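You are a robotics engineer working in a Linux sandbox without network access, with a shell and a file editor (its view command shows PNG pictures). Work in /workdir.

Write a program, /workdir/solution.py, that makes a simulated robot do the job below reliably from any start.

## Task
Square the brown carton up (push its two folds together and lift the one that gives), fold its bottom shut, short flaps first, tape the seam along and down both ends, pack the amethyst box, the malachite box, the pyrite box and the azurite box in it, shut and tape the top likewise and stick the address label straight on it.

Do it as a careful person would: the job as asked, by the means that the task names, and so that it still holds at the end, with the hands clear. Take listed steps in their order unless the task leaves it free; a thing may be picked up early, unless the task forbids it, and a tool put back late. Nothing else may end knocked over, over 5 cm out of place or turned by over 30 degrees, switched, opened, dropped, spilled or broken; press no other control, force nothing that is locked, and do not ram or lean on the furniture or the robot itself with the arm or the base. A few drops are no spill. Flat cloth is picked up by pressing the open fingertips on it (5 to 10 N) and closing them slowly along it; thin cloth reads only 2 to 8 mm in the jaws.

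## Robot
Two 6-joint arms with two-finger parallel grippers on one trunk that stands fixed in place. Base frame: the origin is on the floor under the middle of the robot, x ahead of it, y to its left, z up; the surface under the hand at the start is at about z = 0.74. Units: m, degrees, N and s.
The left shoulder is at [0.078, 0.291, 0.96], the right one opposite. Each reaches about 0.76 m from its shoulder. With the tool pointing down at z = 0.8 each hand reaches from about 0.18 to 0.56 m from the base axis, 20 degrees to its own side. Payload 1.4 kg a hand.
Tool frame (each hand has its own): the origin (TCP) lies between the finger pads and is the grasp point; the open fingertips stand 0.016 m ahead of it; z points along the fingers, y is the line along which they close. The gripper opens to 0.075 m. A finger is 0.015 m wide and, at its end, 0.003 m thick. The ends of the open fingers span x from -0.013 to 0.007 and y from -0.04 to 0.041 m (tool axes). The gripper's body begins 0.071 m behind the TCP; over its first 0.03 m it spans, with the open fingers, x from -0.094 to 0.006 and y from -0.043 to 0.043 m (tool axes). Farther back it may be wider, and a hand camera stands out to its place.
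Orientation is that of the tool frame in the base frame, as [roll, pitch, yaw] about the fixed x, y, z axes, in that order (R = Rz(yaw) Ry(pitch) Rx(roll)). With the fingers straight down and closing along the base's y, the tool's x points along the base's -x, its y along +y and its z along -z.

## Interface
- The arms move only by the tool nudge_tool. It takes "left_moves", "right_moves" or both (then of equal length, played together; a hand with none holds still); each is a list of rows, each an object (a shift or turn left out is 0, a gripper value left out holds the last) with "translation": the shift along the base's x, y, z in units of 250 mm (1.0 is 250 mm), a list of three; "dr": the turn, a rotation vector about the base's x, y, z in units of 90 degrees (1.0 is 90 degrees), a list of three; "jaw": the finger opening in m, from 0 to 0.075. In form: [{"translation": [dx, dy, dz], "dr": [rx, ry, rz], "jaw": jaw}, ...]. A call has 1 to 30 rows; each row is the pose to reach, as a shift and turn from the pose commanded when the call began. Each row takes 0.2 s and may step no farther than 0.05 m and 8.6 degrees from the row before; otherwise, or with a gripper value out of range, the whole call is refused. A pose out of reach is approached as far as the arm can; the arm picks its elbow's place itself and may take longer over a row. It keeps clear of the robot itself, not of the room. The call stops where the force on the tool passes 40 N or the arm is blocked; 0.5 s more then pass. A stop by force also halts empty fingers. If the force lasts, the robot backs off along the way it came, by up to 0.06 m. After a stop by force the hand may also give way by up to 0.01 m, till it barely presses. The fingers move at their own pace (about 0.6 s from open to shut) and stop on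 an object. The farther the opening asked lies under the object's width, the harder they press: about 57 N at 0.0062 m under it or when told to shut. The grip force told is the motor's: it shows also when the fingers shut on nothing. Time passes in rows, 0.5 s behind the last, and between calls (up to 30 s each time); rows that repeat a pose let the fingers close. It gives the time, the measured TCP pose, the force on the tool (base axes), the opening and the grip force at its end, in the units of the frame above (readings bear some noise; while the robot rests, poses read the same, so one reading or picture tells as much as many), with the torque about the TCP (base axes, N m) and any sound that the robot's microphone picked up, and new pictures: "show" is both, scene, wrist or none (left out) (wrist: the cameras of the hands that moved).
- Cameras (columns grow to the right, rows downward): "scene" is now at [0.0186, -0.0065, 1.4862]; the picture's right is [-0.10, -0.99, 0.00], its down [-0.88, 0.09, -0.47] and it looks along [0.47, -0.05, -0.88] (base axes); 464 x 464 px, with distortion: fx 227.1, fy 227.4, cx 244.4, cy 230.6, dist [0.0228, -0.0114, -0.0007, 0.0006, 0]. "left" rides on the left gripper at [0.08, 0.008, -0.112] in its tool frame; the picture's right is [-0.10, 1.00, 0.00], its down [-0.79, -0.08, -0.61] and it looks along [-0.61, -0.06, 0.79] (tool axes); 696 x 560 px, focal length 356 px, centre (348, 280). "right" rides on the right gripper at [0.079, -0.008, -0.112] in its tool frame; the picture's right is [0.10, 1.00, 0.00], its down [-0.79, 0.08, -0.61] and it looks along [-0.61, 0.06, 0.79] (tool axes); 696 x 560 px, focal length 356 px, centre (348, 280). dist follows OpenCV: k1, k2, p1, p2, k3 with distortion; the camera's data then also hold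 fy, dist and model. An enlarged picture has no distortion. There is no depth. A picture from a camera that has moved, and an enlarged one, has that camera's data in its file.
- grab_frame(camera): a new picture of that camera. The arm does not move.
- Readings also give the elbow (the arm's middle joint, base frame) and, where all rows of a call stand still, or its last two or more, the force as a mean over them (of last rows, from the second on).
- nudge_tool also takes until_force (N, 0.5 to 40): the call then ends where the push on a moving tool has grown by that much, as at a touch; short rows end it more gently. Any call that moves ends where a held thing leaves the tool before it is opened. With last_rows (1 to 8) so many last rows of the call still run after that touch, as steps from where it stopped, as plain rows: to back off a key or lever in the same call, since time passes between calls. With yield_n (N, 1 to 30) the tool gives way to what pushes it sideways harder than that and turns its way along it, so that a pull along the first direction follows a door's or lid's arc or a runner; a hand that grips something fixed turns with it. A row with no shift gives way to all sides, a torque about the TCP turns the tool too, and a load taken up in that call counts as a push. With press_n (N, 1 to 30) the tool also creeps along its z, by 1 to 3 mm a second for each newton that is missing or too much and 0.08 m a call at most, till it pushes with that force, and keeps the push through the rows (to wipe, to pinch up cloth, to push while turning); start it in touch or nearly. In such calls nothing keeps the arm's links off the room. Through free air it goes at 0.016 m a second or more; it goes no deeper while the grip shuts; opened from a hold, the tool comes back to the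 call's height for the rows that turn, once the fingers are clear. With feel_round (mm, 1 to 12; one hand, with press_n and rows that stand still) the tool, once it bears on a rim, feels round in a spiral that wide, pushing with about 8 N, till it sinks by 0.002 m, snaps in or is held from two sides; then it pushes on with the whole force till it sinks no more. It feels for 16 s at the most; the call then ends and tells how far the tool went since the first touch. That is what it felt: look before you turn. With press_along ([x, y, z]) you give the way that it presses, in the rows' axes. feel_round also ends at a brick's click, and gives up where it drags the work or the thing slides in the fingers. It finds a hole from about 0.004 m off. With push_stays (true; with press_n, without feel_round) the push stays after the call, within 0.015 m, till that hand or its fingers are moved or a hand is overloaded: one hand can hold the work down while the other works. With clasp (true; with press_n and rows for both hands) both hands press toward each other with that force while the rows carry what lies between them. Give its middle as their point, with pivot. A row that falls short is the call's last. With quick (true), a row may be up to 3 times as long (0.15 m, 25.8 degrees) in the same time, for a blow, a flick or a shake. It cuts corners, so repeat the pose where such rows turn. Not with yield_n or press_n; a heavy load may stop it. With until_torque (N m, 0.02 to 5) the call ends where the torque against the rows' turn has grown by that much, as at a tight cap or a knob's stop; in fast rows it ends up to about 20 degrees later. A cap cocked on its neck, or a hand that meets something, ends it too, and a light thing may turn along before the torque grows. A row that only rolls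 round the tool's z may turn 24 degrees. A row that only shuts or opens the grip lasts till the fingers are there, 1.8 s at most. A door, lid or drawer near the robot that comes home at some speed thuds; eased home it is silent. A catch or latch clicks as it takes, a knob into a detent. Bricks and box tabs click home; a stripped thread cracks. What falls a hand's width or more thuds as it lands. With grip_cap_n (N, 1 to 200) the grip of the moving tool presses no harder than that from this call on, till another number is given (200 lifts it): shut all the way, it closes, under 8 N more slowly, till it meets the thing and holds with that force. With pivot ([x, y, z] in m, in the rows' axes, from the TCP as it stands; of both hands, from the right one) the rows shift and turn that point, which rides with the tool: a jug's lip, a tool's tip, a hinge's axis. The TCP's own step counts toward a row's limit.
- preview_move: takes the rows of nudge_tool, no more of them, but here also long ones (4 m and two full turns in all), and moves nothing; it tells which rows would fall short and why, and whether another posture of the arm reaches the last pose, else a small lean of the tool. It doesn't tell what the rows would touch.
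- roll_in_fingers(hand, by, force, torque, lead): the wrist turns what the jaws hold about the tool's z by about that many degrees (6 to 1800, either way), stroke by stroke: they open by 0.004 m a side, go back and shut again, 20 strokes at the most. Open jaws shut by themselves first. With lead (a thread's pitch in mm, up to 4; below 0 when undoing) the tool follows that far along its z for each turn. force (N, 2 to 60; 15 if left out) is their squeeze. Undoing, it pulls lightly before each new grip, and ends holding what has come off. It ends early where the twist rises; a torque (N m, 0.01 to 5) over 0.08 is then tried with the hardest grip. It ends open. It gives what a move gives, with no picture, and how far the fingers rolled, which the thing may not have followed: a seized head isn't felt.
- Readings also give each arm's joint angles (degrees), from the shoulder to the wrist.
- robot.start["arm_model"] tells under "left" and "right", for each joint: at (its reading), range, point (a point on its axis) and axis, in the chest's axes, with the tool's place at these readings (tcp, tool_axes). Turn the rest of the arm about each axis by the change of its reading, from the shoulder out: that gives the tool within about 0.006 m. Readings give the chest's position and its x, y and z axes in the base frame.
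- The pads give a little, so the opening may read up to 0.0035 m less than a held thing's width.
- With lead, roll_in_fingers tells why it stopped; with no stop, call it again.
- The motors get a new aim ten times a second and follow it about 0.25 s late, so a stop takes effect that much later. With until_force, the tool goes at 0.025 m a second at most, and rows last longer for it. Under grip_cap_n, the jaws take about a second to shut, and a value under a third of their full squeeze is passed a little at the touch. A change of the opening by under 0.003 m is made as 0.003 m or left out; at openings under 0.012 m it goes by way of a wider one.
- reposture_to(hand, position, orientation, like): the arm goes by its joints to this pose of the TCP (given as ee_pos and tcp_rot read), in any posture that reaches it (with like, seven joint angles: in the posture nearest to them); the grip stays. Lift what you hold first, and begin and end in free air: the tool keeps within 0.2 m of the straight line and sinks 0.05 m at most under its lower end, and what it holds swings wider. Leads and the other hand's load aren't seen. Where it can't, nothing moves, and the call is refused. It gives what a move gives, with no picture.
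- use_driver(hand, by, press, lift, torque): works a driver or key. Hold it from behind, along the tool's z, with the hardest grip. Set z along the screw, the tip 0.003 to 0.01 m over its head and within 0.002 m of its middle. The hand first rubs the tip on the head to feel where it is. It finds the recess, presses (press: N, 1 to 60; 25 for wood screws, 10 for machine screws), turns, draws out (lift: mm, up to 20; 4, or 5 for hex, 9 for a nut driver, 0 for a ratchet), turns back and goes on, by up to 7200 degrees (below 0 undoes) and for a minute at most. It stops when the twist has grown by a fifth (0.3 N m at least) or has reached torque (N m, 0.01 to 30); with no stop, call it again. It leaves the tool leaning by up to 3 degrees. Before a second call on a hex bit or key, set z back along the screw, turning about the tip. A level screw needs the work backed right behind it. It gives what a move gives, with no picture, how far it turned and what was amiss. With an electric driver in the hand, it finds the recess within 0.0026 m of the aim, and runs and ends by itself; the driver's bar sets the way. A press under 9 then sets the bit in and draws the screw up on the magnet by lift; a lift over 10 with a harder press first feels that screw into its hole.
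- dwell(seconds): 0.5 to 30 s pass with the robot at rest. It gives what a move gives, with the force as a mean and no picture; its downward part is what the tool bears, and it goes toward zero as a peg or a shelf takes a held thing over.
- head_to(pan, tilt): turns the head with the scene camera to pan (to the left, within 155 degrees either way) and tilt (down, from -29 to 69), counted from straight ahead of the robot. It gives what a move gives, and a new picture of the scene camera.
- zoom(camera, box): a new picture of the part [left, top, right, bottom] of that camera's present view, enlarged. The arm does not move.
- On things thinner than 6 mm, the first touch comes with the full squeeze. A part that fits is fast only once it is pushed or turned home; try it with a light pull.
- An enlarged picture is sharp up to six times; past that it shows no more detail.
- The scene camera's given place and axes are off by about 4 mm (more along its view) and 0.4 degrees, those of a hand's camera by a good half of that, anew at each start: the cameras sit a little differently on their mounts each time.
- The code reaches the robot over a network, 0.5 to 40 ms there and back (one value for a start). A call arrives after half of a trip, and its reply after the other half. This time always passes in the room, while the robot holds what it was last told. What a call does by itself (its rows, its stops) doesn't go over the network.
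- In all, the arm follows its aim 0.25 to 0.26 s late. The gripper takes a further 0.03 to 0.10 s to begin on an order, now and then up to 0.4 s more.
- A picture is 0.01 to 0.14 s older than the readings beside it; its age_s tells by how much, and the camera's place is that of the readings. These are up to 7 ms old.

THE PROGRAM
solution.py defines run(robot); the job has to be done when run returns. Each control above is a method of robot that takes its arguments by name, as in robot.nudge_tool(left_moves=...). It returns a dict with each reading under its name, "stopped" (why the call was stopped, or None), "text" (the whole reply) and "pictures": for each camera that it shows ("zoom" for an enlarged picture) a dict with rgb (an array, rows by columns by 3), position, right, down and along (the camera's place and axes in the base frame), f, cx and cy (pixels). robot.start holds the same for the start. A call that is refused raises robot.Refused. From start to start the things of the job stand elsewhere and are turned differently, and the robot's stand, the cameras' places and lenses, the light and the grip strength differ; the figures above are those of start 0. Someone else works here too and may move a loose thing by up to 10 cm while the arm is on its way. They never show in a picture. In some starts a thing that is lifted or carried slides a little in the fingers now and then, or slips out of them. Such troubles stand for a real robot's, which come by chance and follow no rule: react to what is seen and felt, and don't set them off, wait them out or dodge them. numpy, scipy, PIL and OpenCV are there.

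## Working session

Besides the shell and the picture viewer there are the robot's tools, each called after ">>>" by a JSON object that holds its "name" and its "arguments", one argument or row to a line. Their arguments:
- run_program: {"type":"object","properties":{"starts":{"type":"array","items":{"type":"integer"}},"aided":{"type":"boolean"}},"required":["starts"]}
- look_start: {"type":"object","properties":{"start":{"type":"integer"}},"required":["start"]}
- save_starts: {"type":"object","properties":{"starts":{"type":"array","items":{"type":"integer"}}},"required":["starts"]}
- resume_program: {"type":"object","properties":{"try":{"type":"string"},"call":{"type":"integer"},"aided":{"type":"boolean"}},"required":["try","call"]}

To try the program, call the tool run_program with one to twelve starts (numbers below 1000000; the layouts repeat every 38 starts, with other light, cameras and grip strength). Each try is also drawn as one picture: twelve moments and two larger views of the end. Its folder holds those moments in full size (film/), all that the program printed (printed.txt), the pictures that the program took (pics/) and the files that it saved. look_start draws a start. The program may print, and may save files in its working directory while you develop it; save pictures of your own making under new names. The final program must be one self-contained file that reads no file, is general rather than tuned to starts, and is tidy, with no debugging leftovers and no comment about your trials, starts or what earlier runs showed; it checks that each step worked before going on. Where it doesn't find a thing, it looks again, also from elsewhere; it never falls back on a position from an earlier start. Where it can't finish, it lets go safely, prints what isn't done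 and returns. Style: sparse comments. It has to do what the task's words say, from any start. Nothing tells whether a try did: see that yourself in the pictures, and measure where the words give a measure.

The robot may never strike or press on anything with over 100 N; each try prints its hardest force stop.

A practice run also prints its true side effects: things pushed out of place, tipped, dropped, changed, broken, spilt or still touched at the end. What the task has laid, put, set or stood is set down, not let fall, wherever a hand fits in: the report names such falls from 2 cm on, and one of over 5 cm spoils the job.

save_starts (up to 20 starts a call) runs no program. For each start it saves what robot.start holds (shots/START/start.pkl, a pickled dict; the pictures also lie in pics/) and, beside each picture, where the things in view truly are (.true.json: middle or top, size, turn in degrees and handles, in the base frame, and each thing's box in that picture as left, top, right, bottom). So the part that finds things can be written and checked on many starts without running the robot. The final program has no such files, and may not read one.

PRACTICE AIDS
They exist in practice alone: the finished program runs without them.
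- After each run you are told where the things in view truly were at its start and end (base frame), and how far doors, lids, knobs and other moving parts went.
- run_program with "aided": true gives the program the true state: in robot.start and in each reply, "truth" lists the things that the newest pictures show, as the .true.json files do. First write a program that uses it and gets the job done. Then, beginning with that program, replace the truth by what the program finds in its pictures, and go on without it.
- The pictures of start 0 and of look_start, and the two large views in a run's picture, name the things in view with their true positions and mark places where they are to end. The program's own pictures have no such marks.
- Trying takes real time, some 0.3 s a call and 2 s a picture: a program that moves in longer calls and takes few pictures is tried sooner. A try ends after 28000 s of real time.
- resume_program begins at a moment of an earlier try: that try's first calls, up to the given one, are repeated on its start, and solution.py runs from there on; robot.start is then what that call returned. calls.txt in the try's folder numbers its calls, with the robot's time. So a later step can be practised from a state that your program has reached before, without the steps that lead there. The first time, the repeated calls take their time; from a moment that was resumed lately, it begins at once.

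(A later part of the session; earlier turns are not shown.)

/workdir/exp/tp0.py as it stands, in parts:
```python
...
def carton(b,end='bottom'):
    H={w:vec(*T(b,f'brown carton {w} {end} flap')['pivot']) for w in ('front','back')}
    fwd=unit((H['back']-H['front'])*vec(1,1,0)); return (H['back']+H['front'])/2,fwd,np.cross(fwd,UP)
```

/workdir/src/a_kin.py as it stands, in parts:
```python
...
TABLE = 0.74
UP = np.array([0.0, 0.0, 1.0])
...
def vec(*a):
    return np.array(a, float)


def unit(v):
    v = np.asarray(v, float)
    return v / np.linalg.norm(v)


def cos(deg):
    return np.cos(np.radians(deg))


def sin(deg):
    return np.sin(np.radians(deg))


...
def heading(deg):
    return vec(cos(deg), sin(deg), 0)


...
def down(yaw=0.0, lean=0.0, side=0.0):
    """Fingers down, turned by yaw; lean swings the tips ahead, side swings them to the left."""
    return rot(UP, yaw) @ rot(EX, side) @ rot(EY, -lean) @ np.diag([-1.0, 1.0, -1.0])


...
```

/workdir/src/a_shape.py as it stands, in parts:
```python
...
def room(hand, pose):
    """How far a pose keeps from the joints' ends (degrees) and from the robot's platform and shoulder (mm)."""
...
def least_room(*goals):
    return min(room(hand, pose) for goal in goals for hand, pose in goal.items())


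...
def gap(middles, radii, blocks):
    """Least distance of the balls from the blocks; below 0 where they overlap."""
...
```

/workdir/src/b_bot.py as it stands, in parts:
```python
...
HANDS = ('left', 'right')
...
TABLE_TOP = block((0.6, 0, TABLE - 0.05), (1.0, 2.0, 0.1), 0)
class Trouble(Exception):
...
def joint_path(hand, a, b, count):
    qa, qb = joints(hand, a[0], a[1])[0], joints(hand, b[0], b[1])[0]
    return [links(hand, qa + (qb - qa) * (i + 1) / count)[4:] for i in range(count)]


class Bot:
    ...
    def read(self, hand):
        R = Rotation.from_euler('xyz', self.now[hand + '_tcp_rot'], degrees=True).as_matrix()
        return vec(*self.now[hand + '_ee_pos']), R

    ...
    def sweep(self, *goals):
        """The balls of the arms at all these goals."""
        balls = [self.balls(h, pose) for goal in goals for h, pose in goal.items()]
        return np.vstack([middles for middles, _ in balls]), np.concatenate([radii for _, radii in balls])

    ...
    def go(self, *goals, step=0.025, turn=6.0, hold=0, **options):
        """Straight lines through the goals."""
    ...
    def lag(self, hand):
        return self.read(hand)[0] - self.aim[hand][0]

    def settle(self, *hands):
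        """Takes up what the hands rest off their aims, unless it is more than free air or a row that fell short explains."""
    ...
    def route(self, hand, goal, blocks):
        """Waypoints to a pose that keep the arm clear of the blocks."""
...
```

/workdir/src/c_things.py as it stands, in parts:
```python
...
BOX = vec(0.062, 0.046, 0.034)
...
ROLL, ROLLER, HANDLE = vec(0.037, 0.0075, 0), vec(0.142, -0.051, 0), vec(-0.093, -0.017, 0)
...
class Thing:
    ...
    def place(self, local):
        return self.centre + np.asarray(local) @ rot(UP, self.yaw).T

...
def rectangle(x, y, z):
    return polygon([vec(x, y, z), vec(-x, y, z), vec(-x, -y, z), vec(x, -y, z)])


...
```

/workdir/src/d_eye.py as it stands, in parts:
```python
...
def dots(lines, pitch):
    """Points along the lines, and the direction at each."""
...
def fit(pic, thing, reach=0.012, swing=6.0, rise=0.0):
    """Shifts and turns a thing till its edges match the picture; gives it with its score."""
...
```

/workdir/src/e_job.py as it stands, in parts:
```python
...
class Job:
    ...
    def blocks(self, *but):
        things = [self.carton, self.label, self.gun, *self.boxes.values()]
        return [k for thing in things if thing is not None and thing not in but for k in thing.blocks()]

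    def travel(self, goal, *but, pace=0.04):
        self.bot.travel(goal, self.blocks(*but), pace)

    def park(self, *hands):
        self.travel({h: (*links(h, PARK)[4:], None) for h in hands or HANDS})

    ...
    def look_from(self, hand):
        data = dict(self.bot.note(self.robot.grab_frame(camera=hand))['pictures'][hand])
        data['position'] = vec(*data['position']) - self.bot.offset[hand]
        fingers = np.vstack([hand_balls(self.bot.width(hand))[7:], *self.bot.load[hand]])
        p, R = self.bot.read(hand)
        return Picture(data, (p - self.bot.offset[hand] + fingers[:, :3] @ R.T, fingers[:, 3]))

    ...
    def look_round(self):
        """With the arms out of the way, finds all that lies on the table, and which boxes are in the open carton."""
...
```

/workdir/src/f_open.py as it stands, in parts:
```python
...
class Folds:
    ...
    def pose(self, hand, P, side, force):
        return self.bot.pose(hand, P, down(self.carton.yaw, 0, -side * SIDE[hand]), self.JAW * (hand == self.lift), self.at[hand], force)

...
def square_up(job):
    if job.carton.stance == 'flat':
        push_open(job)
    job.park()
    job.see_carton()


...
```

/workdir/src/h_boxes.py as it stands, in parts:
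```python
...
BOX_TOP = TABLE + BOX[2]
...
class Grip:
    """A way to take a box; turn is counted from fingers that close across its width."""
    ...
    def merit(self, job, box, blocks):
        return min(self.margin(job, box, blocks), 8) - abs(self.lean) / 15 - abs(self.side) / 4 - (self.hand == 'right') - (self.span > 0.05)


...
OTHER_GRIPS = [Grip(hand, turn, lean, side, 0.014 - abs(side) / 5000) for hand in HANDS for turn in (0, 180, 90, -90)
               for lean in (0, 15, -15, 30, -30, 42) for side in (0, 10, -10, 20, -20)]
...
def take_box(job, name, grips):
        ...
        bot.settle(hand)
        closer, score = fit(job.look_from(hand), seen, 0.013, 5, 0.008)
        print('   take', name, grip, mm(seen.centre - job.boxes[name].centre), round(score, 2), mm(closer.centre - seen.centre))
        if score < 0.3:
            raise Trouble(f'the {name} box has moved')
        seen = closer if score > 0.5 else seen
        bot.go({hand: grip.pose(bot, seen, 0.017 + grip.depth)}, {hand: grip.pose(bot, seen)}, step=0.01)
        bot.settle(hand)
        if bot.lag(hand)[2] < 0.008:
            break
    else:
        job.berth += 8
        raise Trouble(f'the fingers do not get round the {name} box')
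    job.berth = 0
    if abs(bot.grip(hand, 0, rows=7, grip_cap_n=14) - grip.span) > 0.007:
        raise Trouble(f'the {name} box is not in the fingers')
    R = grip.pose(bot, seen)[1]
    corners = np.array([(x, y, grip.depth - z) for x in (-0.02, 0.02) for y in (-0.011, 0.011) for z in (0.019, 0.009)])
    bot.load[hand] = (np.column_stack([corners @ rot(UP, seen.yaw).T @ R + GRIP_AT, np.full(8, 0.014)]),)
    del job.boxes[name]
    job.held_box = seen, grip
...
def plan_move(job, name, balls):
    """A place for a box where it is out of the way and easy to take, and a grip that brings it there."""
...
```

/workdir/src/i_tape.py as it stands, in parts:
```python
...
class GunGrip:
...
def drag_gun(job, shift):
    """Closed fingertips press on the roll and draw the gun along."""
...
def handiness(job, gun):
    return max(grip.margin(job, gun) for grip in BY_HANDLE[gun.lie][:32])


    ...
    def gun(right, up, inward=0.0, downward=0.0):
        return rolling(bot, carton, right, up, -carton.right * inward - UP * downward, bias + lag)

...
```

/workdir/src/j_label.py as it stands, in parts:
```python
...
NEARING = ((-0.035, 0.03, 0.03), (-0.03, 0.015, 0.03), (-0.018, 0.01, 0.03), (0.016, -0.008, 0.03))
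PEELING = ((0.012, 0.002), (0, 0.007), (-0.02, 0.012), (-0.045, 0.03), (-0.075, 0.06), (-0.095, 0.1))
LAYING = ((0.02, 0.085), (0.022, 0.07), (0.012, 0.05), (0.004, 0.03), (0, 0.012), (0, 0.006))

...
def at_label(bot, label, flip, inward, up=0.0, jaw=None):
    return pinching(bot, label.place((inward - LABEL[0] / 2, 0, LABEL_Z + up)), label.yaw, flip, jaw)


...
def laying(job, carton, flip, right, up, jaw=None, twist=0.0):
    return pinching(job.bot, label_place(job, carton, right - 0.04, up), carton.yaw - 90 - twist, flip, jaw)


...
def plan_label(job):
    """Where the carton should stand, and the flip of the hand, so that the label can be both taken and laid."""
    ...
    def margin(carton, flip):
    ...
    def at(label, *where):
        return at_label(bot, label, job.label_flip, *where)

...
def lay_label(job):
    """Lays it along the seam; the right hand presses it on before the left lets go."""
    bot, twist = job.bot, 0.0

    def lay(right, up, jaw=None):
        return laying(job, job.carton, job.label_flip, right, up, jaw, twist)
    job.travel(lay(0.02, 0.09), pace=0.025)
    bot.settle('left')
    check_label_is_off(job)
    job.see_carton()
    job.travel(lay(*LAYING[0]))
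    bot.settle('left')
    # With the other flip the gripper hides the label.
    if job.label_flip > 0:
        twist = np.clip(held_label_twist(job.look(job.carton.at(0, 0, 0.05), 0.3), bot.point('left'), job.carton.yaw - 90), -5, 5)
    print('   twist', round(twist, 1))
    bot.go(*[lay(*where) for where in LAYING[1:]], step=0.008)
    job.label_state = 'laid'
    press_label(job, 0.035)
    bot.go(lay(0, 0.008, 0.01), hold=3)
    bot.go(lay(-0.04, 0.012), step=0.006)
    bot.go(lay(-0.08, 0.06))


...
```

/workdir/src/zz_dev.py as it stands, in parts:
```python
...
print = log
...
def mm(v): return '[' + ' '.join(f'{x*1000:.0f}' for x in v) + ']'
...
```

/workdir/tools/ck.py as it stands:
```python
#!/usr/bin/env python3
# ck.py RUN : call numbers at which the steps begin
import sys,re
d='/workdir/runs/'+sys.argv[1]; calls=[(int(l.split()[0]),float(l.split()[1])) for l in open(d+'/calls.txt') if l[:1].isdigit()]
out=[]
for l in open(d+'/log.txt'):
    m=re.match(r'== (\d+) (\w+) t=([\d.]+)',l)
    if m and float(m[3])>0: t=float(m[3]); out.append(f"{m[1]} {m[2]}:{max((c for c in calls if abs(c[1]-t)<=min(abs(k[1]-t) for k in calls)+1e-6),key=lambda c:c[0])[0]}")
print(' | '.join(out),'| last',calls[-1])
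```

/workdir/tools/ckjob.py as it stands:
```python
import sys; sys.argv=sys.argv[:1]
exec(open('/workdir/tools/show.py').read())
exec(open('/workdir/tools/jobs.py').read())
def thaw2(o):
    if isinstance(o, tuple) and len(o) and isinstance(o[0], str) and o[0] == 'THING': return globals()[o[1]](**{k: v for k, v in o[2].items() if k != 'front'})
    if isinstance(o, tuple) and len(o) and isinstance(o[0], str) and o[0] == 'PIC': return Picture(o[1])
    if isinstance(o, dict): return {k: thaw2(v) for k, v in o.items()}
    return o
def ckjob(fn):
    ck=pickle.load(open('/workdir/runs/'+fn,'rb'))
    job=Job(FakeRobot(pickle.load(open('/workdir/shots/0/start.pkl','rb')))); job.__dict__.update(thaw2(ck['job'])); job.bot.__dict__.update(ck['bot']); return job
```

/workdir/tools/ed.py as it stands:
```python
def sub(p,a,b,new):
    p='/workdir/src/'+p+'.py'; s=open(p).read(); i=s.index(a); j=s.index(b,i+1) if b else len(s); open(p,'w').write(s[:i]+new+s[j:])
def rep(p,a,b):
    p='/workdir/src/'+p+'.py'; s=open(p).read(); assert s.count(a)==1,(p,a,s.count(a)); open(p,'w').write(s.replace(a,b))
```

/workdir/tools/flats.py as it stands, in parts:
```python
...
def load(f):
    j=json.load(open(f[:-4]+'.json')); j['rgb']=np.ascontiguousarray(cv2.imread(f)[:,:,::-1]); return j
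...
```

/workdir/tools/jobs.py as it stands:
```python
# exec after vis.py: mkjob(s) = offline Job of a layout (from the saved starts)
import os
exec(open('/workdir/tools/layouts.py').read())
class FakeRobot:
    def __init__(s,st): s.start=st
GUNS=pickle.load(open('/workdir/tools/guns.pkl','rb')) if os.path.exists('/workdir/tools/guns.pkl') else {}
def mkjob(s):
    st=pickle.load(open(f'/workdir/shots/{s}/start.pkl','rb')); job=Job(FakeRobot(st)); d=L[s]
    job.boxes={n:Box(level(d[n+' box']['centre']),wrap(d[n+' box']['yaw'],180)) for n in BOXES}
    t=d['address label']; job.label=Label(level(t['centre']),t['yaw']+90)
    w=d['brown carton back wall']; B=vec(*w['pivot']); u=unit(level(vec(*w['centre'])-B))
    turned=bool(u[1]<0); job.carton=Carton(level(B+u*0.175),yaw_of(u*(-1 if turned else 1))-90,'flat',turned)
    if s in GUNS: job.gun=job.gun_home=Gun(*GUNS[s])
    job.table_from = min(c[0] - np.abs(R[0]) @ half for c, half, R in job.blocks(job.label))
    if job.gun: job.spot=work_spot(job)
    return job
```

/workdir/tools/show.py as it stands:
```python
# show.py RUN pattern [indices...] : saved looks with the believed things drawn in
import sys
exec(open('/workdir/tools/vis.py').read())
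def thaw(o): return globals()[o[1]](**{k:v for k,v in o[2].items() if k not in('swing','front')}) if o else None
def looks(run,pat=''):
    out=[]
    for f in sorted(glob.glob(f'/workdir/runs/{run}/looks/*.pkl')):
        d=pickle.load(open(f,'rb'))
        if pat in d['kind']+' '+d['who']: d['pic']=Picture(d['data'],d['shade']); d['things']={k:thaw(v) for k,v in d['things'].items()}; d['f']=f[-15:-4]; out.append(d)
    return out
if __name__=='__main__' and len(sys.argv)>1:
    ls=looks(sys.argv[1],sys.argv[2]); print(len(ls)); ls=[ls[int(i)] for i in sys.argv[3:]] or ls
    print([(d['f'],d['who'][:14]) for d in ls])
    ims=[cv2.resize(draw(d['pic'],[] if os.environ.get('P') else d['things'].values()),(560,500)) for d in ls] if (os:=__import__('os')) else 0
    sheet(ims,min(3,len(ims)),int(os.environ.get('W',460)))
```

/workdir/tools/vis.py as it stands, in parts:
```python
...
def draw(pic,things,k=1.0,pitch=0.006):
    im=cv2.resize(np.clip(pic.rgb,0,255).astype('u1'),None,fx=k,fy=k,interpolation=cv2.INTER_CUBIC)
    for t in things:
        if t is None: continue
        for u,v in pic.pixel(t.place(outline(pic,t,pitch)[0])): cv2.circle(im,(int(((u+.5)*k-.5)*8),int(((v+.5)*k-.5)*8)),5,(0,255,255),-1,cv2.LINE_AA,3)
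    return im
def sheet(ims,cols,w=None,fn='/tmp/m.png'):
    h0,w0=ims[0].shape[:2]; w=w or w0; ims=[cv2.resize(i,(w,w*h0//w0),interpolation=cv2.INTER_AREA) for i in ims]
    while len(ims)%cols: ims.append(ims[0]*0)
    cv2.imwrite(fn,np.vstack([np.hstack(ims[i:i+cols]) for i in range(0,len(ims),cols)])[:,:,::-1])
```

```bash
cd /workdir && cat > /tmp/e.py <<'E'
exec(open('/workdir/tools/ed.py').read())
rep('j_label',"(-0.075, 0.06), (-0.095, 0.1))","(-0.075, 0.06), (-0.095, 0.1), (-0.095, 0.135))")
rep('j_label',"LAYING = ((0.02, 0.085), (0.022, 0.07), (0.012, 0.05),","LAYING = ((0.028, 0.115), (0.028, 0.08), (0.022, 0.065), (0.012, 0.048),")
rep('j_label',"""    job.travel(lay(0.02, 0.09), pace=0.025)
""","""    bot.load['left'] = ([(x, 0.024 * job.label_flip, 0.113, 0.012) for x in (-0.038, 0, 0.038)],)  # the label's drooping end
    job.travel(lay(*LAYING[0]), pace=0.025)
""")
rep('j_label',"""    job.travel(lay(*LAYING[0]))
    bot.settle('left')
""","""    job.travel(lay(*LAYING[0]))
    bot.settle('left')
    bot.load['left'] = ()
""")
rep('j_label',"job.carton.at(0, 0, 0.05), 0.3)","job.carton.at(0, 0, 0.08), 0.3)")
E
python3 /tmp/e.py; cat > /tmp/a.py <<'E'
exec(open('/workdir/tools/ckjob.py').read())
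import os,re
def ends(pose,flip):
    p,R=pose[:2]; tip=p+R@vec(-.003,0,.016); d=R[:,2]*cos(14)+R[:,1]*flip*sin(14)
    return [tip+d*0.1+R[:,0]*s*0.038 for s in (-1,1)]
for f in sorted(glob.glob('/workdir/runs/12[04]_start*/ck_16.pkl')):
    job=ckjob(f[14:]); bot=job.bot
    there,flip=plan_label(job); job.carton=there
    bot.load['left'] = ([(x, 0.024 * flip, 0.113, 0.012) for x in (-0.038, 0, 0.038)],)
    bot.now['left_width']=0
    a=at_label(bot,job.label,flip,*PEELING[-1])['left']; b=laying(job,there,flip,*LAYING[0])['left']
    bot.aim['left']=a[:2]
    way=bot.route('left',b,job.blocks()+[TABLE_TOP])
    path=[p for u,v in zip([a]+way,way) for p in joint_path('left',u,v,20)]
    E=np.array([e-bot.offset['left'] for p in path for e in ends(p,flip)])
    print(f[14:26],flip,np.round(there.centre[:2],3),round(there.yaw),[round(w[0][2]*1000) for w in way],round(1000*gap(E,0,there.blocks())),round(1000*gap(E,0,job.label.blocks())),round(min(room('left',p) for p in path)))
E
timeout 550 python3 /tmp/a.py
```

```text
120_start153 1 [ 0.367 -0.077] 3 [1009, 965] 38 68 10
120_start171 1 [ 0.369 -0.107] 2 [965] 38 65 31
120_start175 -1 [ 0.37 -0.07] 30 [1009, 965] 38 68 22
120_start182 -1 [ 0.35 -0.11] 30 [1009, 1015, 965] 38 68 25
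120_start191 1 [ 0.369 -0.091] 3 [1009, 965] 38 68 10
120_start194 1 [ 0.371 -0.063] 0 [1009, 965] 38 68 22
120_start197 -1 [ 0.35  -0.155] 30 [1009, 965] 37 68 32
120_start200 1 [ 0.403 -0.077] 0 [1009, 965] 38 68 37
120_start203 -1 [ 0.37  -0.165] 20 [1009, 1015, 965] 38 68 18
120_start206 -1 [ 0.37 -0.14] 20 [1009, 1015, 965] 38 68 18
120_start209 1 [ 0.367 -0.108] 3 [965] 38 65 30
120_start212 1 [ 0.392 -0.093] 7 [965] 38 61 48
124_start284 -1 [ 0.34 -0.12] 20 [1009, 965] 37 68 19
124_start286 -1 [ 0.37  -0.115] 30 [1009, 1015, 965] 38 68 24
124_start287 1 [ 0.39  -0.108] 3 [965] 37 59 48
124_start290 -1 [ 0.37 -0.2 ] 20 [1059, 1015, 965] 38 70 15
124_start291 1 [ 0.379 -0.056] 3 [1009, 965] 38 68 9
124_start292 -1 [ 0.37 -0.07] 30 [1009, 965] 37 68 21
124_start293 1 [ 0.372 -0.065] 0 [1009, 965] 38 68 14
124_start294 1 [ 0.369 -0.055] 6 [965] 38 61 40
124_start295 -1 [ 0.31  -0.235] 30 [1015, 965] 33 64 33
124_start297 1 [ 0.371 -0.065] 1 [1009, 965] 37 68 7
124_start298 1 [ 0.392 -0.065] 1 [1009, 1015, 965] 38 68 11
```

```bash
cd /workdir && head -30 runs/124_start299/log.txt | cut -c1-200; grep -n "take_box\|come_over" runs/124_start299/moves.txt | cut -c1-110 | head -20; cat > /tmp/a.py <<'E'
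exec(open('/workdir/tools/ckjob.py').read())
ls=looks('124_start299')
print([(i,d['f'],d['who'][:20]) for i,d in enumerate(ls[:24])])
sel=[ls[0]]+[d for d in ls if d['kind']=='left'][:5]
sheet([cv2.resize(draw(d['pic'],[t for t in d['things'].values() if t]),(560,500)) for d in sel],3,520)
E
python3 /tmp/a.py; grep -n "def drag_gun" -A32 src/i_tape.py
```

```text
== 0 survey t=0.0
  cam [2 1] flat [475 -155] 0 False spot [390 -70] edge 0.3 gun [510 -455] 11
== 1 calibrate t=5.0
  offsets [2 -11 0] [1 4 0]
== 2 square_up t=16.2
   take azurite Grip(hand='left', turn=0, lean=30, side=0, depth=0.014) [9 7 9] 0.71 [-1 2 -0]
   take amethyst Grip(hand='left', turn=-90, lean=-30, side=20, depth=0.01) [2 -11 10] 0.84 [-1 6 5]
   take amethyst Grip(hand='left', turn=-90, lean=-30, side=20, depth=0.01) [1 -5 15] 0.76 [12 -3 2]
   !! reach take_box<clear_boxes<come_to_folds<push_open<squ left -4 [  32.   87.   18.   46.  112. -110.]
   !! reach take_box<clear_boxes<come_to_folds<push_open<squ left -1 [  32.   81.   27.   43.  112. -110.]
   take amethyst Grip(hand='left', turn=-90, lean=-30, side=20, depth=0.01) [13 -8 17] 0.79 [15 5 1]
   !! reach take_box<clear_boxes<come_to_folds<push_open<squ left -18 [  31.   89.   14.   49.  112. -110.]
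   !! reach take_box<clear_boxes<come_to_folds<push_open<squ left -18 [  31.   89.   14.   49.  112. -110.]
  TROUBLE: a move fell short: row 3 (row 3: the arm is stretched; short by 0.01 m and 0.0 degrees)
   !! reach draw_back<try_to<let_go_safely<recover left -4 [  32.   84.   18.   49.  111. -110.]
   !! reach draw_back<try_to<let_go_safely<recover left 0 [  32.   78.   28.   44.  111. -109.]
  TROUBLE: the amethyst box cannot be reached
  TROUBLE: the amethyst box cannot be reached
  TROUBLE: the amethyst box cannot be reached
  TROUBLE: the amethyst box cannot be reached
  TROUBLE: the amethyst box cannot be reached
  TROUBLE: the amethyst box cannot be reached
  TROUBLE: the amethyst box cannot be reached
FAILED Trouble('gave up')
 y-90 t0 W? B?/-0/?/0 T?/?/?/?
10:34 travel<travel<park<come_over_b r[145 -490 934] e[2 -0 3] w0    y-90 t0 W? B?/-0/?/0 T?/?/?/? 
11:38 travel<travel<come_over_box<ta l[479 238 817] e[-0 1 3] w70   C[435 -155 746] y-90 t0 W2 B0/-0/0/0 T0/?/
12:38 settle<come_over_box<take_box< l[480 238 814] e[-0 1 -0] w70   C[435 -155 746] y-90 t0 W2 B0/-0/0/0 T0/?
13:41 take_box<clear_boxes<come_to_f l[496 245 796] e[0 -0 -1] w70   C[435 -155 746] y-90 t0 W2 B0/-0/0/0 T0/?
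14:43 take_box<clear_boxes<come_to_f l[503 247 761] e[-1 -1 -0] w70   C[435 -155 746] y-90 t0 W2 B0/-0/0/0 T0/
15:47 grip<take_box<clear_boxes<come l[505 248 762] e[1 -1 1] w45   C[435 -155 746] y-90 t0 W2 B0/-0/0/0 T0/?/
16:48 take_box<clear_boxes<come_to_f l[491 248 809] e[1 2 -6] w45   C[435 -155 746] y-90 t0 W2 B0/-0/0/0 T0/?/
22:61 travel<travel<park<come_over_b r[144 -490 934] e[1 0 3] w0    y-90 t0 W? B?/-0/?/0 T?/?/?/? 
23:68 travel<travel<come_over_box<ta l[653 84 845] e[12 29 27] w75   C[480 -155 746] y-90 t0 W2 B0/?/0/? T0/?/
24:70 take_box<clear_boxes<come_to_f l[653 49 807] e[3 4 6] w75   C[480 -155 746] y-90 t0 W2 B0/?/0/? T0/?/0/0
25:71 settle<take_box<clear_boxes<co l[652 45 806] e[2 0 5] w75   C[480 -155 746] y-90 t0 W2 B0/?/0/? T0/?/0/0
26:73 take_box<clear_boxes<come_to_f l[669 49 806] e[10 -3 30] w75   C[480 -155 746] y-90 t0 W2 B0/?/0/? T0/?/
27:74 take_box<clear_boxes<come_to_f l[645 51 789] e[-3 0 -17] w75   C[480 -155 746] y-90 t0 W2 B0/?/0/? T0/?/
28:74 settle<take_box<clear_boxes<co l[650 46 814] e[1 -4 7] w75   C[480 -155 746] y-90 t0 W2 B0/?/0/? T0/?/0/
29:76 take_box<clear_boxes<come_to_f l[680 48 809] e[9 -0 31] w75   C[480 -155 746] y-90 t0 W2 B0/?/0/? T0/?/0
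30:77 take_box<clear_boxes<come_to_f l[662 44 812] e[1 -3 4] w75   C[480 -155 746] y-90 t0 W2 B0/?/0/? T0/?/0/
31:78 settle<take_box<clear_boxes<co l[660 44 812] e[-1 -3 4] w75   C[480 -155 746] y-90 t0 W2 B0/?/0/? T0/?/0
32:80 take_box<clear_boxes<come_to_f l[672 49 801] e[0 0 0] w75   C[480 -155 746] y-90 t0 W2 B0/?/0/? T0/?/0/0
33:80 take_box<clear_boxes<come_to_f l[672 49 801] e[0 0 0] w75   C[480 -155 746] y-90 t0 W2 B0/?/0/? T0/?/0/0
[(0, '00005.0_000', 'views<search<look_ro'), (1, '00005.0_001', 'views<search<look_ro'), (2, '00005.0_002', 'views<search<look_ro'), (3, '00005.0_003', 'views<search<look_ro'), (4, '00005.0_004', 'views<search<look_ro'), (5, '00005.0_005', 'views<search<look_ro'), (6, '00005.0_006', 'find<look_round<surv'), (7, '00005.0_007', 'survey'), (8, '00012.8_008', 'calibrate'), (9, '00014.5_009', 'calibrate'), (10, '00016.2_010', 'calibrate'), (11, '00032.5_011', 'plan_move<clear_boxe'), (12, '00038.5_012', 'come_over_box<take_b'), (13, '00041.3_013', 'take_box<clear_boxes'), (14, '00059.5_014', 'plan_move<clear_boxe'), (15, '00067.6_015', 'come_over_box<take_b'), (16, '00070.7_016', 'take_box<clear_boxes'), (17, '00074.2_017', 'take_box<clear_boxes'), (18, '00077.8_018', 'take_box<clear_boxes'), (19, '00092.4_019', 'views<search<look_ro'), (20, '00092.4_020', 'views<search<look_ro'), (21, '00092.4_021', 'views<search<look_ro'), (22, '00092.4_022', 'find<look_round<reco'), (23, '00105.5_023', 'plan_move<clear_boxe')]
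129:def drag_gun(job, shift):
130-    """Closed fingertips press on the roll and draw the gun along."""
131-    bot, blocks, force = job.bot, job.blocks() + [TABLE_TOP], unit(shift) * 7 - UP * 10
132-    top = job.gun.at(ROLL, 0.031)
133-
134-    def at(R, P, push=None):
135-        return {'right': bot.pose('right', P, R, 0, force=push)}
136-
137-    def merit(R):
138-        return min(least_room(at(R, top + UP * 0.04), at(R, top), at(R, top + shift, force), at(R, top + shift + UP * 0.04)),
139-                   1000 * gap(*bot.sweep(at(R, top + UP * 0.02)), blocks), 12) - 6 * R[2, 2]
140-    R = max((down(*a) for a in itertools.product(range(-120, 61, 30), (-20, 0, 15, 30, 45), (0, 20, -20))), key=merit)
141-    job.travel(at(R, top + UP * 0.04))
142-    bot.settle('right')
143-    bot.go(at(R, top), at(R, top, UP * force[2]), at(R, top, force), at(R, top + shift, force), at(R, top + shift), step=0.008)
144-    bot.go(at(R, top + shift + UP * 0.04))
145-
146-
147-def handiness(job, gun):
148-    return max(grip.margin(job, gun) for grip in BY_HANDLE[gun.lie][:32])
149-
150-
151-def lay_anew(job, grips, lie):
152-    """Sets the gun down in this lie, where there is room and its handle is within reach."""
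153-    lying = job.gun
154-
155-    def merit(gun):
156-        fallen = Gun(gun.centre + gun.right * RELEASE[lie][1] * 2, gun.yaw) if lie in RELEASE else gun
157-        return (200 * min(room_round(job, gun), room_round(job, fallen), 0.04) - 10 * apart(gun.centre, lying.centre)
158-                - 0.01 * abs(wrap(gun.yaw - lying.yaw)) - 60 * max(0, apart(gun.at(HANDLE), (0.06, -0.3)) - 0.47))
159-    spots = [lying.centre] + [vec(x, y, 0) for x in (0.42, 0.47, 0.52) for y in (-0.38, -0.44, -0.5)]
160-    places = {gun: merit(gun) + (0 if lie in RELEASE else handiness(job, gun)) for yaw in range(0, 360, 24)
161-              for gun in sorted((Gun(P, lying.yaw + yaw, lie) for P in spots), key=merit)[-3:]}
```

View /tmp/m.png

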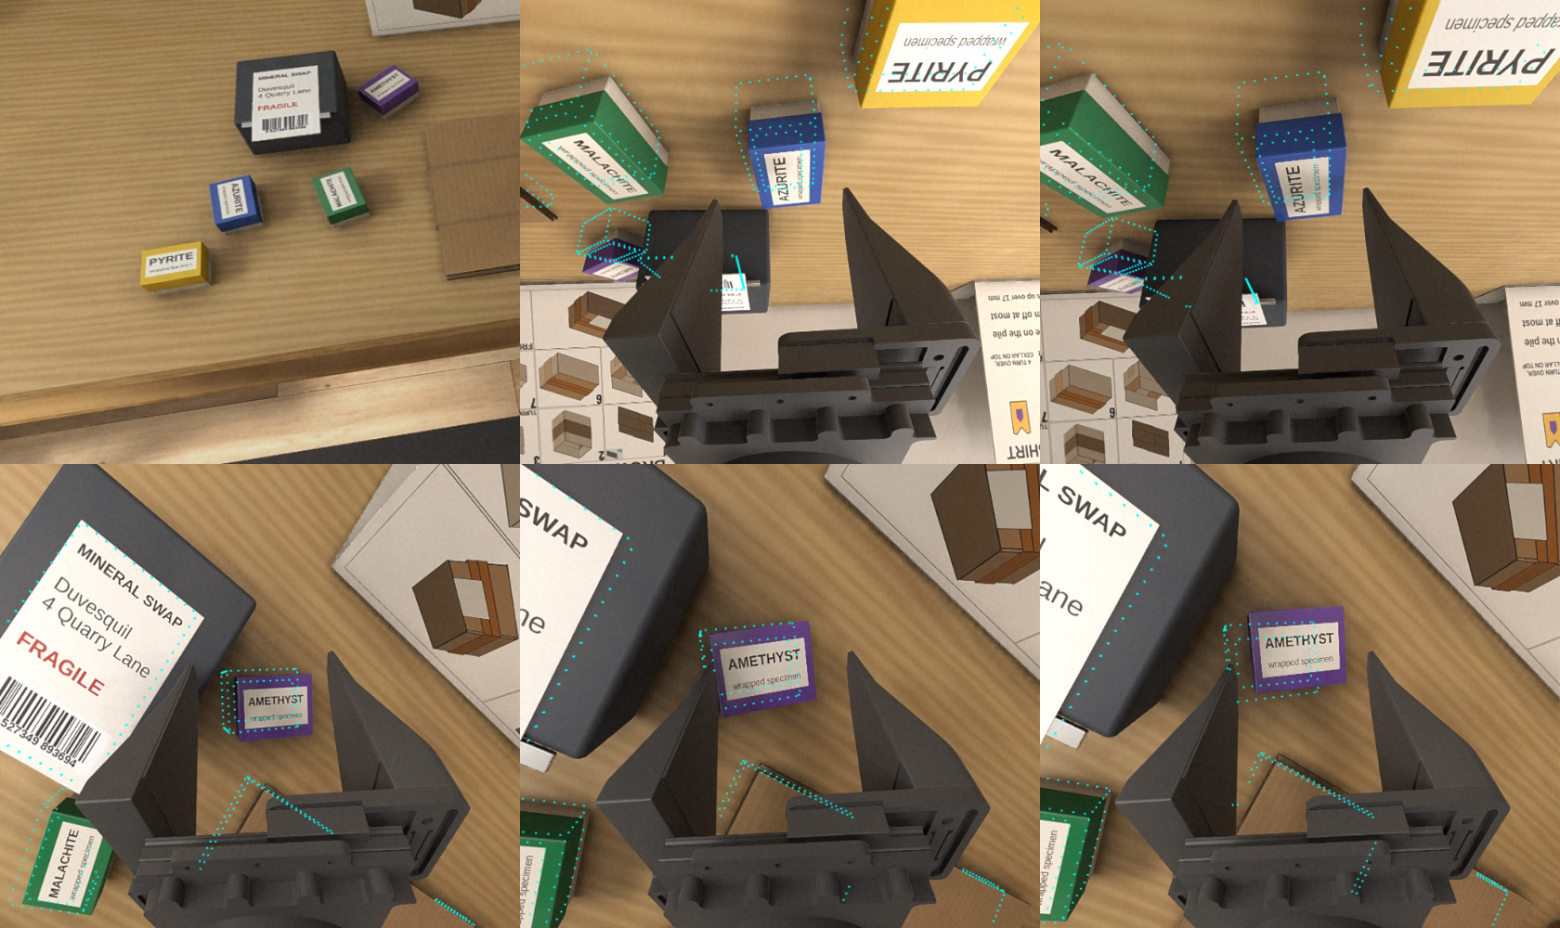

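```bash
cd /workdir && cat runs/124_start299/printed.txt | head -20; cat > /tmp/a.py <<'E'
exec(open('/workdir/tools/ckjob.py').read())
for s in range(38):
    job=mkjob(s); out=[]
    for n,b in job.boxes.items():
        bl=job.blocks(b); g=max(OTHER_GRIPS,key=lambda g:g.merit(job,b,bl)); m=g.margin(job,b,bl)
        if m<5 or g.span>0.05 or abs(g.side)>10: out.append(f'{n[:3]}{np.round(b.centre[:2],3)}y{b.yaw:.0f} {g.hand[0]} {g.turn} {g.lean} {g.side} m{m:.0f}')
    print(s,out)
job=ckjob('124_start299/ck_02.pkl'); print(job.boxes, job.label)
E
timeout 550 python3 /tmp/a.py
```

```text
0 []
1 ['mal[0.474 0.156]y-48 l -90 -15 0 m4']
2 ['azu[0.421 0.263]y-8 l 90 0 0 m26']
3 ['mal[0.339 0.076]y13 l -90 0 0 m11', 'pyr[0.433 0.075]y-85 l 90 15 0 m18']
4 ['pyr[0.577 0.111]y16 l -90 15 10 m7', 'azu[0.462 0.319]y-9 l 90 0 0 m13']
5 ['pyr[0.466 0.047]y-21 l -90 -15 0 m7']
6 ['ame[0.19  0.047]y-79 l 90 -15 0 m0', 'mal[0.204 0.197]y-25 l 0 -15 0 m4']
7 ['pyr[ 0.625 -0.034]y-27 r 90 42 0 m10']
8 []
9 []
10 ['mal[0.407 0.224]y6 l 90 0 0 m11', 'pyr[0.53  0.066]y74 l -90 15 0 m25']
11 ['pyr[0.377 0.022]y87 l -90 15 0 m9']
12 []
13 []
14 []
15 ['pyr[0.48  0.015]y-81 l 90 30 0 m-3']
16 ['ame[0.233 0.083]y82 l -90 -15 20 m10']
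17 ['mal[0.347 0.206]y-18 r 180 0 -20 m7', 'pyr[0.402 0.34 ]y14 l 90 0 0 m10', 'azu[0.299 0.334]y-10 l 90 0 0 m8']
18 ['pyr[ 0.597 -0.036]y-70 r 90 30 0 m18']
19 ['ame[0.277 0.047]y-57 l -90 15 0 m11', 'pyr[0.357 0.034]y-81 l 90 0 0 m17']
20 ['pyr[0.581 0.089]y89 l -90 15 -20 m9', 'azu[0.338 0.129]y-48 l -90 -30 0 m17']
21 ['azu[0.419 0.27 ]y-9 l 90 0 0 m30']
22 ['pyr[ 0.667 -0.058]y72 r 0 42 -20 m18']
23 []
24 []
25 ['mal[0.48  0.277]y17 l 90 0 0 m8']
26 []
27 ['mal[0.615 0.052]y74 r 0 42 -20 m14']
28 []
29 []
30 ['ame[0.215 0.169]y61 l -90 -15 0 m12', 'mal[0.259 0.252]y-5 l 90 0 0 m13', 'pyr[ 0.528 -0.053]y-45 r 90 15 0 m20']
31 ['azu[0.609 0.328]y80 l -90 30 0 m23']
32 ['ame[0.428 0.219]y69 l -90 0 0 m15', 'mal[0.356 0.202]y81 l -90 15 0 m16', 'azu[0.612 0.225]y15 l 90 -30 0 m10']
33 ['ame[0.655 0.055]y-53 l -90 -30 20 m-4']
34 ['pyr[0.494 0.102]y-15 l 90 0 0 m14']
35 ['ame[0.355 0.256]y6 l 90 0 0 m16']
36 ['ame[0.307 0.244]y-63 l 90 0 0 m10', 'pyr[0.394 0.251]y-70 l 90 0 0 m31']
37 ['pyr[0.6   0.045]y75 l 0 0 -20 m13']
{'amethyst': Box(centre=array([0.6526, 0.054 , 0.    ]), yaw=np.float64(-53.70952481494264)), 'malachite': Box(centre=array([0.4861, 0.1215, 0.    ]), yaw=np.float64(14.088666549008767)), 'pyrite': Box(centre=array([0.4174, 0.3011, 0.    ]), yaw=np.float64(-87.57110065684633)), 'azurite': Box(centre=array([0.4955, 0.2396, 0.    ]), yaw=np.float64(9.152445527315848))} Label(centre=array([0.6066, 0.1682, 0.    ]), yaw=np.float64(0.0034586833508405967))
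```

```bash
cd /workdir && cat > /tmp/a.py <<'E'
exec(open('/workdir/tools/ckjob.py').read())
import time
job=mkjob(33); b=job.boxes['amethyst']; bl=job.blocks(b)
G=[Grip(h,t,l,s,0.014-abs(s)/5000) for h in HANDS for t in (0,180,90,-90) for l in range(-60,61,10) for s in range(-40,41,10)]
t=time.time()
r=sorted(((g.margin(job,b,bl+[TABLE_TOP]),g.margin(job,b,bl),g) for g in G),key=lambda x:-x[0])[:10]
print(time.time()-t,len(G))
for x in r: print(round(x[0],1),round(x[1],1),x[2])
for sh in ((-0.03,0),(-0.06,0),(-0.09,0),(0,-0.03),(0,-0.06),(-0.02,-0.02)):
    b2=replace(b,centre=b.centre+vec(*sh,0)); g=max(OTHER_GRIPS,key=lambda g:g.merit(job,b2,bl)); print(sh,g,round(g.margin(job,b2,bl)))
E
timeout 550 python3 /tmp/a.py; grep -n "drag_gun" src/*.py; grep -n "clear_boxes" src/*.py; grep -n "def in_the_way" -B2 -A5 src/h_boxes.py >/dev/null; grep -n "def come_to_folds" -A28 src/f_open.py
```

```text
0.3631014823913574 936
-4.4 -4.4 Grip(hand='left', turn=-90, lean=-30, side=20, depth=0.01)
-5.9 -5.9 Grip(hand='right', turn=90, lean=50, side=-10, depth=0.012)
-5.9 -5.9 Grip(hand='right', turn=90, lean=50, side=10, depth=0.012)
-7.5 -7.5 Grip(hand='left', turn=-90, lean=-30, side=30, depth=0.008)
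-7.7 -7.7 Grip(hand='right', turn=90, lean=50, side=0, depth=0.014)
-9.3 -3.2 Grip(hand='right', turn=180, lean=0, side=-40, depth=0.006)
-9.7 -4.5 Grip(hand='right', turn=0, lean=10, side=40, depth=0.006)
-9.7 -4.5 Grip(hand='right', turn=180, lean=10, side=-40, depth=0.006)
-10.0 -3.3 Grip(hand='left', turn=0, lean=20, side=40, depth=0.006)
-10.0 -3.3 Grip(hand='right', turn=0, lean=20, side=40, depth=0.006)
(-0.03, 0) Grip(hand='left', turn=-90, lean=-30, side=10, depth=0.012) 2
(-0.06, 0) Grip(hand='left', turn=-90, lean=-30, side=10, depth=0.012) 3
(-0.09, 0) Grip(hand='left', turn=-90, lean=-30, side=10, depth=0.012) 6
(0, -0.03) Grip(hand='left', turn=90, lean=42, side=-20, depth=0.01) 0
(0, -0.06) Grip(hand='right', turn=90, lean=42, side=-10, depth=0.012) 5
(-0.02, -0.02) Grip(hand='right', turn=90, lean=42, side=-10, depth=0.012) 3
src/i_tape.py:129:def drag_gun(job, shift):
src/i_tape.py:185:            drag_gun(job, max((heading(a) * d for a in range(0, 360, 45) for d in (0.06, 0.12)), key=merit))
src/f_open.py:113:        if clear_boxes(job, balls):
src/h_boxes.py:157:def clear_boxes(job, balls=(np.zeros((1, 3)), 0.0)):
src/h_boxes.py:231:        if margins[name] < -3 and clear_boxes(job):
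105:def come_to_folds(job):
106-    """Makes room, slides the flat to its place and brings the hands over its folds."""
107-    for _ in range(5):
108-        stand = gun_stand(job) if job.gun.differs(gun_stand(job), 0.035, 15) else job.gun
109-        folds, balls = plan_folds(job, stand)
110-        if gap(*balls, job.gun.blocks()) < min(0.012, gap(*balls, stand.blocks()) - 0.004):
111-            move_gun(job, stand)
112-            job.look_round()
113-        if clear_boxes(job, balls):
114-            continue
115-        for pull in (4, 4.5, 5.5):
116-            if job.carton.differs(folds.carton, 0.009, 4):
117-                slide_flat(job, folds.carton, pull)
118-            job.travel(folds.goal(0, out=0.02, up=0.06))
119-            job.bot.settle(*HANDS)
120-            job.carton, score = fit(job.look(level(job.carton.centre, 0.76), 0.55), job.carton, 0.04, 10)
121-            if score < 0.42 or not job.carton.differs(folds.carton, 0.011, 5):
122-                break
123-        found = max((Folds(job.bot, job.carton, folds.along + more, (26, 24, 28, 22, 27)[job.attempt % 5]) for more in (0, 0.012, 0.024)),
124-                    key=lambda each: min(each.reach(), 2))
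125-        print('   folds', mm(folds.carton.centre[:2]), round(folds.carton.yaw), round(folds.reach()), 'found', mm(job.carton.centre[:2]), round(job.carton.yaw), round(found.reach()))
126-        if score >= 0.42 and found.reach() > min(0, folds.reach() - 4) - 2 * job.attempt and job.boxes_stay():
127-            return found
128-        job.look_round()
129-    raise Trouble('there is no room to open the carton')
130-
131-
132-def push_open(job):
133-    bot, folds = job.bot, come_to_folds(job)
```

```bash
cd /workdir && sed -n 160,200p src/i_tape.py; cat tools/ed.py; cat tools/build.py; python3 tools/ck.py 124_start299; python3 tools/ck.py 124_start290 | tail -3
```

```text
    places = {gun: merit(gun) + (0 if lie in RELEASE else handiness(job, gun)) for yaw in range(0, 360, 24)
              for gun in sorted((Gun(P, lying.yaw + yaw, lie) for P in spots), key=merit)[-3:]}
    grips = sorted(((grip.margin(job, lying), grip) for grip in grips), key=lambda rated: -rated[0])[:14]
    _, grip, there = max(((min(margin, grip.margin(job, gun)) + worth, grip, gun)
                          for gun, worth in places.items() for margin, grip in grips), key=lambda plan: plan[0])
    print('   roll', round(grip.margin(job, lying)), round(grip.margin(job, there)), mm(there.centre[:2]), round(wrap(there.yaw)), mm(grip.at), np.round(grip.axes[:, 2], 2))
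    take_gun(job, grip)
    put_gun(job, there)


def right_gun(job):
    """Brings a fallen gun within reach and, a quarter turn at a time, on to its plate."""
    def merit(shift):
        moved = replace(job.gun, centre=job.gun.centre + shift)
        return min(handiness(job, moved), 1000 * room_round(job, moved))
    for _ in range(7):
        lie = job.gun.lie
        print('   lies', job.gun.lie, mm(job.gun.centre[:2]), round(job.gun.yaw), tgun(job.bot))
        if any(grip.margin(job, job.gun) > 2 for grip in BY_HANDLE[lie]):
            if lie == 'flat':
                return
            lay_anew(job, BY_HANDLE[lie], NEXT_LIE[lie])
        elif lie in BY_ROLL:
            lay_anew(job, BY_ROLL[lie], lie)
        else:
            drag_gun(job, max((heading(a) * d for a in range(0, 360, 45) for d in (0.06, 0.12)), key=merit))
        see_gun(job)
    raise Trouble('the tape gun cannot be set right')


def move_gun(job, there):
    """Where no grip serves both places, it turns the gun as far as one can and takes it anew."""
    for _ in range(4):
        right_gun(job)
        stops = [replace(there, yaw=there.yaw + part * wrap(job.gun.yaw - there.yaw)) for part in (0, 0.3, 0.5, 0.7, 0.9)]
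        grips = [(grip.margin(job, job.gun), grip) for grip in BY_HANDLE['flat']]
        for stop in stops:
            margin, grip = max(((min(margin, grip.margin(job, stop)), grip) for margin, grip in grips), key=lambda rated: rated[0])
            if margin > 2:
                break
        else:
def sub(p,a,b,new):
    p='/workdir/src/'+p+'.py'; s=open(p).read(); i=s.index(a); j=s.index(b,i+1) if b else len(s); open(p,'w').write(s[:i]+new+s[j:])
def rep(p,a,b):
    p='/workdir/src/'+p+'.py'; s=open(p).read(); assert s.count(a)==1,(p,a,s.count(a)); open(p,'w').write(s.replace(a,b))
#!/usr/bin/env python3
# build.py            final program;   build.py dev [python lines...]   with the dev hooks
import sys,glob,re
dev=len(sys.argv)>1
parts=[f for f in sorted(glob.glob('/workdir/src/*.py')) if dev or 'zz_' not in f]
s=''.join(open(f).read() for f in parts)+''.join(a+'\n' for a in sys.argv[2:])
if not dev: s=re.sub(r"\n *print\('   .*","",s)
compile(s,'solution.py','exec')
open('/workdir/solution.py','w').write(s)
print('built',len(s.splitlines()),'lines')
1 calibrate:4 | 2 square_up:20 | last (131, 204.1)
1 calibrate:5 | 2 square_up:19 | 3 stand_up:89 | 4 fold_short_flaps:124 | 5 fold_long_flaps:140 | 6 tape_end:168 | 7 turn_round:245 | 8 tape_end:266 | 9 turn_upright:321 | 10 pack:352 | 11 fold_short_flaps:470 | 12 fold_long_flaps:500 | 13 tape_end:549 | 14 turn_round:606 | 15 tape_end:616 | 16 stick_label:672 | last (873, 1479.9)
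```

```bash
cd /workdir && cat > /tmp/e.py <<'E'
exec(open('/workdir/tools/ed.py').read())
sub('i_tape','def drag_gun(','def handiness(','')
rep('i_tape',"""            drag_gun(job, max((heading(a) * d for a in range(0, 360, 45) for d in (0.06, 0.12)), key=merit))
""","""            shift = max((heading(a) * d for a in range(0, 360, 45) for d in (0.06, 0.12)), key=merit)
            drag(job, ['right'], job.gun, job.gun.at(ROLL, 0.031), shift, 10)
""")
rep('h_boxes',"def clear_boxes(",'''def drag(job, hands, thing, top, shift, press):
    """Closed fingertips press on a thing at top and draw it along."""
    bot, others, force = job.bot, job.blocks(thing) + [TABLE_TOP], (0.7 * unit(shift) - UP) * press

    def at(by=0.0, push=None):
        return {hand: bot.pose(hand, top + by, R, 0, force=push)}
    ways = []
    for hand, *angles in itertools.product(hands, range(-120, 121, 30), (-20, 0, 15, 30, 45), (0, 20, -20)):
        R = down(*angles)
        clear = min(gap(*bot.sweep(at(), at(shift / 2), at(shift)), others) - 0.006, gap(*bot.sweep(at(UP * 0.02)), thing.blocks()))
        ways.append((min(least_room(at(UP * 0.04), at(), at(shift, force), at(shift + UP * 0.04)), 1000 * clear, 12) - 6 * R[2, 2], hand, R))
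    merit, hand, R = max(ways, key=lambda way: way[0])
    if merit < 0:
        raise Trouble('a thing lies out of reach')
    job.travel(at(UP * 0.04))
    bot.settle(hand)
    seen, score = fit(job.look_from(hand), thing, 0.022, 12, 0.012)
    print('   drag', hand, round(merit), mm(shift), np.round(R[:, 2], 2), round(score, 2), mm(seen.centre - thing.centre))
    top = top + (seen.centre - thing.centre) * (score > 0.55)
    bot.go(at(UP * 0.02), at(), at(0, UP * force[2]), at(0, force), at(shift, force), at(shift), at(shift + UP * 0.04), step=0.008)


def free_box(job, name):
    """Drags a box that no grip can take to a better place nearby, if there is one."""
    def ease(shift):
        return max(grip.margin(job, replace(box, centre=box.centre + shift), blocks) for grip in OTHER_GRIPS)

    def merit(shift):
        way = np.vstack([outline + shift * part for part in np.linspace(0, 1, 9)])
        free = gap(way, 0, blocks) > min(0.004, gap(outline, 0, blocks) - 0.001) and box.centre[0] + shift[0] > job.table_from + 0.04
        return min(ease(shift), 10) - 30 * np.linalg.norm(shift) if free else -np.inf
    for _ in range(3):
        box = job.boxes[name]
        blocks, outline = job.blocks(box), box.place(dots(rectangle(*BOX[:2] / 2, TABLE + 0.005), 0.012)[0])
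        if ease(0) > -2:
            return
        shift = max((heading(a) * d for a in range(0, 360, 15) for d in (0.04, 0.07, 0.1, 0.14)), key=merit)
        print('   free', name, mm(box.centre), round(box.yaw), round(ease(0)), mm(shift), round(merit(shift)))
        if merit(shift) < ease(0) + 2:
            return
        drag(job, HANDS, box, box.place(UP * BOX_TOP) - unit(shift) * 0.006, shift, 5)
        job.look_round()


def clear_boxes(''')
rep('h_boxes',"""            job.park()
            there, grip = plan_move(""","""            job.park()
            free_box(job, name)
            there, grip = plan_move(""")
rep('h_boxes',"""        if bot.lag(hand)[2] < 0.008:
            break
    else:
        job.berth += 8
""","""        if not 0.008 < bot.lag(hand)[2] < grip.depth + 0.014:
            break
    if bot.lag(hand)[2] > 0.008:
        job.berth += 8
""")
E
python3 /tmp/e.py; grep -n "^def dots" -A10 src/d_eye.py; python3 tools/build.py dev "LAST=2" "FORCE='124_start299/ck_02.pkl'"; sed -n 80,113p src/zz_dev.py
```

```text
102:def dots(lines, pitch):
103-    """Points along the lines, and the direction at each."""
104-    points, ways = [], []
105-    for p, q in lines:
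106-        n = max(1, round(np.linalg.norm(q - p) / pitch))
107-        points.append(p + np.outer((np.arange(n) + 0.5) / n, q - p))
108-        ways.append(np.tile(unit(q - p), (n, 1)))
109-    return np.vstack(points), np.vstack(ways)
110-
111-
112-def outline(pic, thing, pitch):
built 2718 lines
    return r, sc
def _key(b): return (round(b.now['t'], 1), *b.now['left_ee_pos'], *b.now['right_ee_pos'])
def run(robot):
    global JOB
    global RNG
    job = JOB = Job(robot); b = job.bot; first = 0; RNG = np.random.default_rng(int(abs(b.now['left_ee_pos'][0]) * 1e4) + SEED)
    if FORCE:
        ck = pickle.load(open('/workdir/runs/' + FORCE, 'rb')); job.__dict__.update(thaw(ck['job'])); b.offset = ck['bot']['offset']; KNOWN.update(ck['known']); first = ck['i']
        recover(job)
    elif b.now['t'] > 1:
        for fn in sorted(glob.glob('/workdir/runs/*/ck_*.pkl'))[::-1]:
            ck = pickle.load(open(fn, 'rb'))
            if abs(ck['key'][0] - b.now['t']) < 0.35 and np.allclose(ck['key'][1:], _key(b)[1:], atol=0.0012):
                job.__dict__.update(thaw(ck['job'])); b.__dict__.update(ck['bot']); KNOWN.update(ck['known']); first = ck['i']; log('resumed', fn); break
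        else: log('NO CHECKPOINT'); return
    for i, (what, step) in enumerate(STEPS):
        if i < first: continue
        pickle.dump(dict(key=_key(b), i=i, known=KNOWN, job=freeze({k: v for k, v in job.__dict__.items() if k not in ('robot', 'bot', 'held_box')}),
                         bot={k: v for k, v in b.__dict__.items() if k not in ('robot', 'now')}), open(f'ck_{i:02d}.pkl', 'wb'))
        if i >= LAST: break
        log(f"== {i} {step.__name__} t={b.now['t']}")
        try:
            if not carry_out(job, '  TROUBLE', step): let_go_safely(job); raise Trouble('gave up')
        except Exception as e:
            log('FAILED', repr(e) if isinstance(e, Trouble) else traceback.format_exc()[-900:]); log(tstate(b)); job.look((0.42, -0.1, 0.8), 0.8); return
        if i == 0 and b.now.get('truth'):
            d = truth(b); es = [vec(*d[n + ' box']['centre']) - k.centre for n, k in job.boxes.items() if n + ' box' in d]
            KNOWN['cam'] = level(np.mean(es, axis=0)) if es else np.zeros(3)
            if CHEAT:
                for h in HANDS: b.offset[h] = KNOWN['cam'].copy()
            log('  cam', mm(KNOWN['cam'][:2]), 'flat', mm(job.carton.centre[:2]), round(job.carton.yaw), job.carton.turned, 'spot', mm(job.spot[:2]), 'edge', round(job.table_from, 2), 'gun', mm(job.gun.centre[:2]), round(job.gun.yaw))
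        if step is calibrate: log('  offsets', *[mm(b.offset[h]) for h in HANDS])
    log('end', b.now['t'], tstate(b))
DROP = [None, 0]; DROPS = 0; CHANCE = 0.6; SEED = 0; LAST = 99; CHEAT = False; FORCE = None
```

```bash
cd /workdir && python3 - <<'E'
exec(open('/workdir/tools/ed.py').read())
rep('h_boxes',"np.vstack([outline + shift","np.vstack([foot + shift")
rep('h_boxes',"gap(outline, 0, blocks)","gap(foot, 0, blocks)")
rep('h_boxes',"blocks, outline = job","blocks, foot = job")
E
python3 tools/build.py dev "LAST=3"
```

```text
built 2717 lines
```

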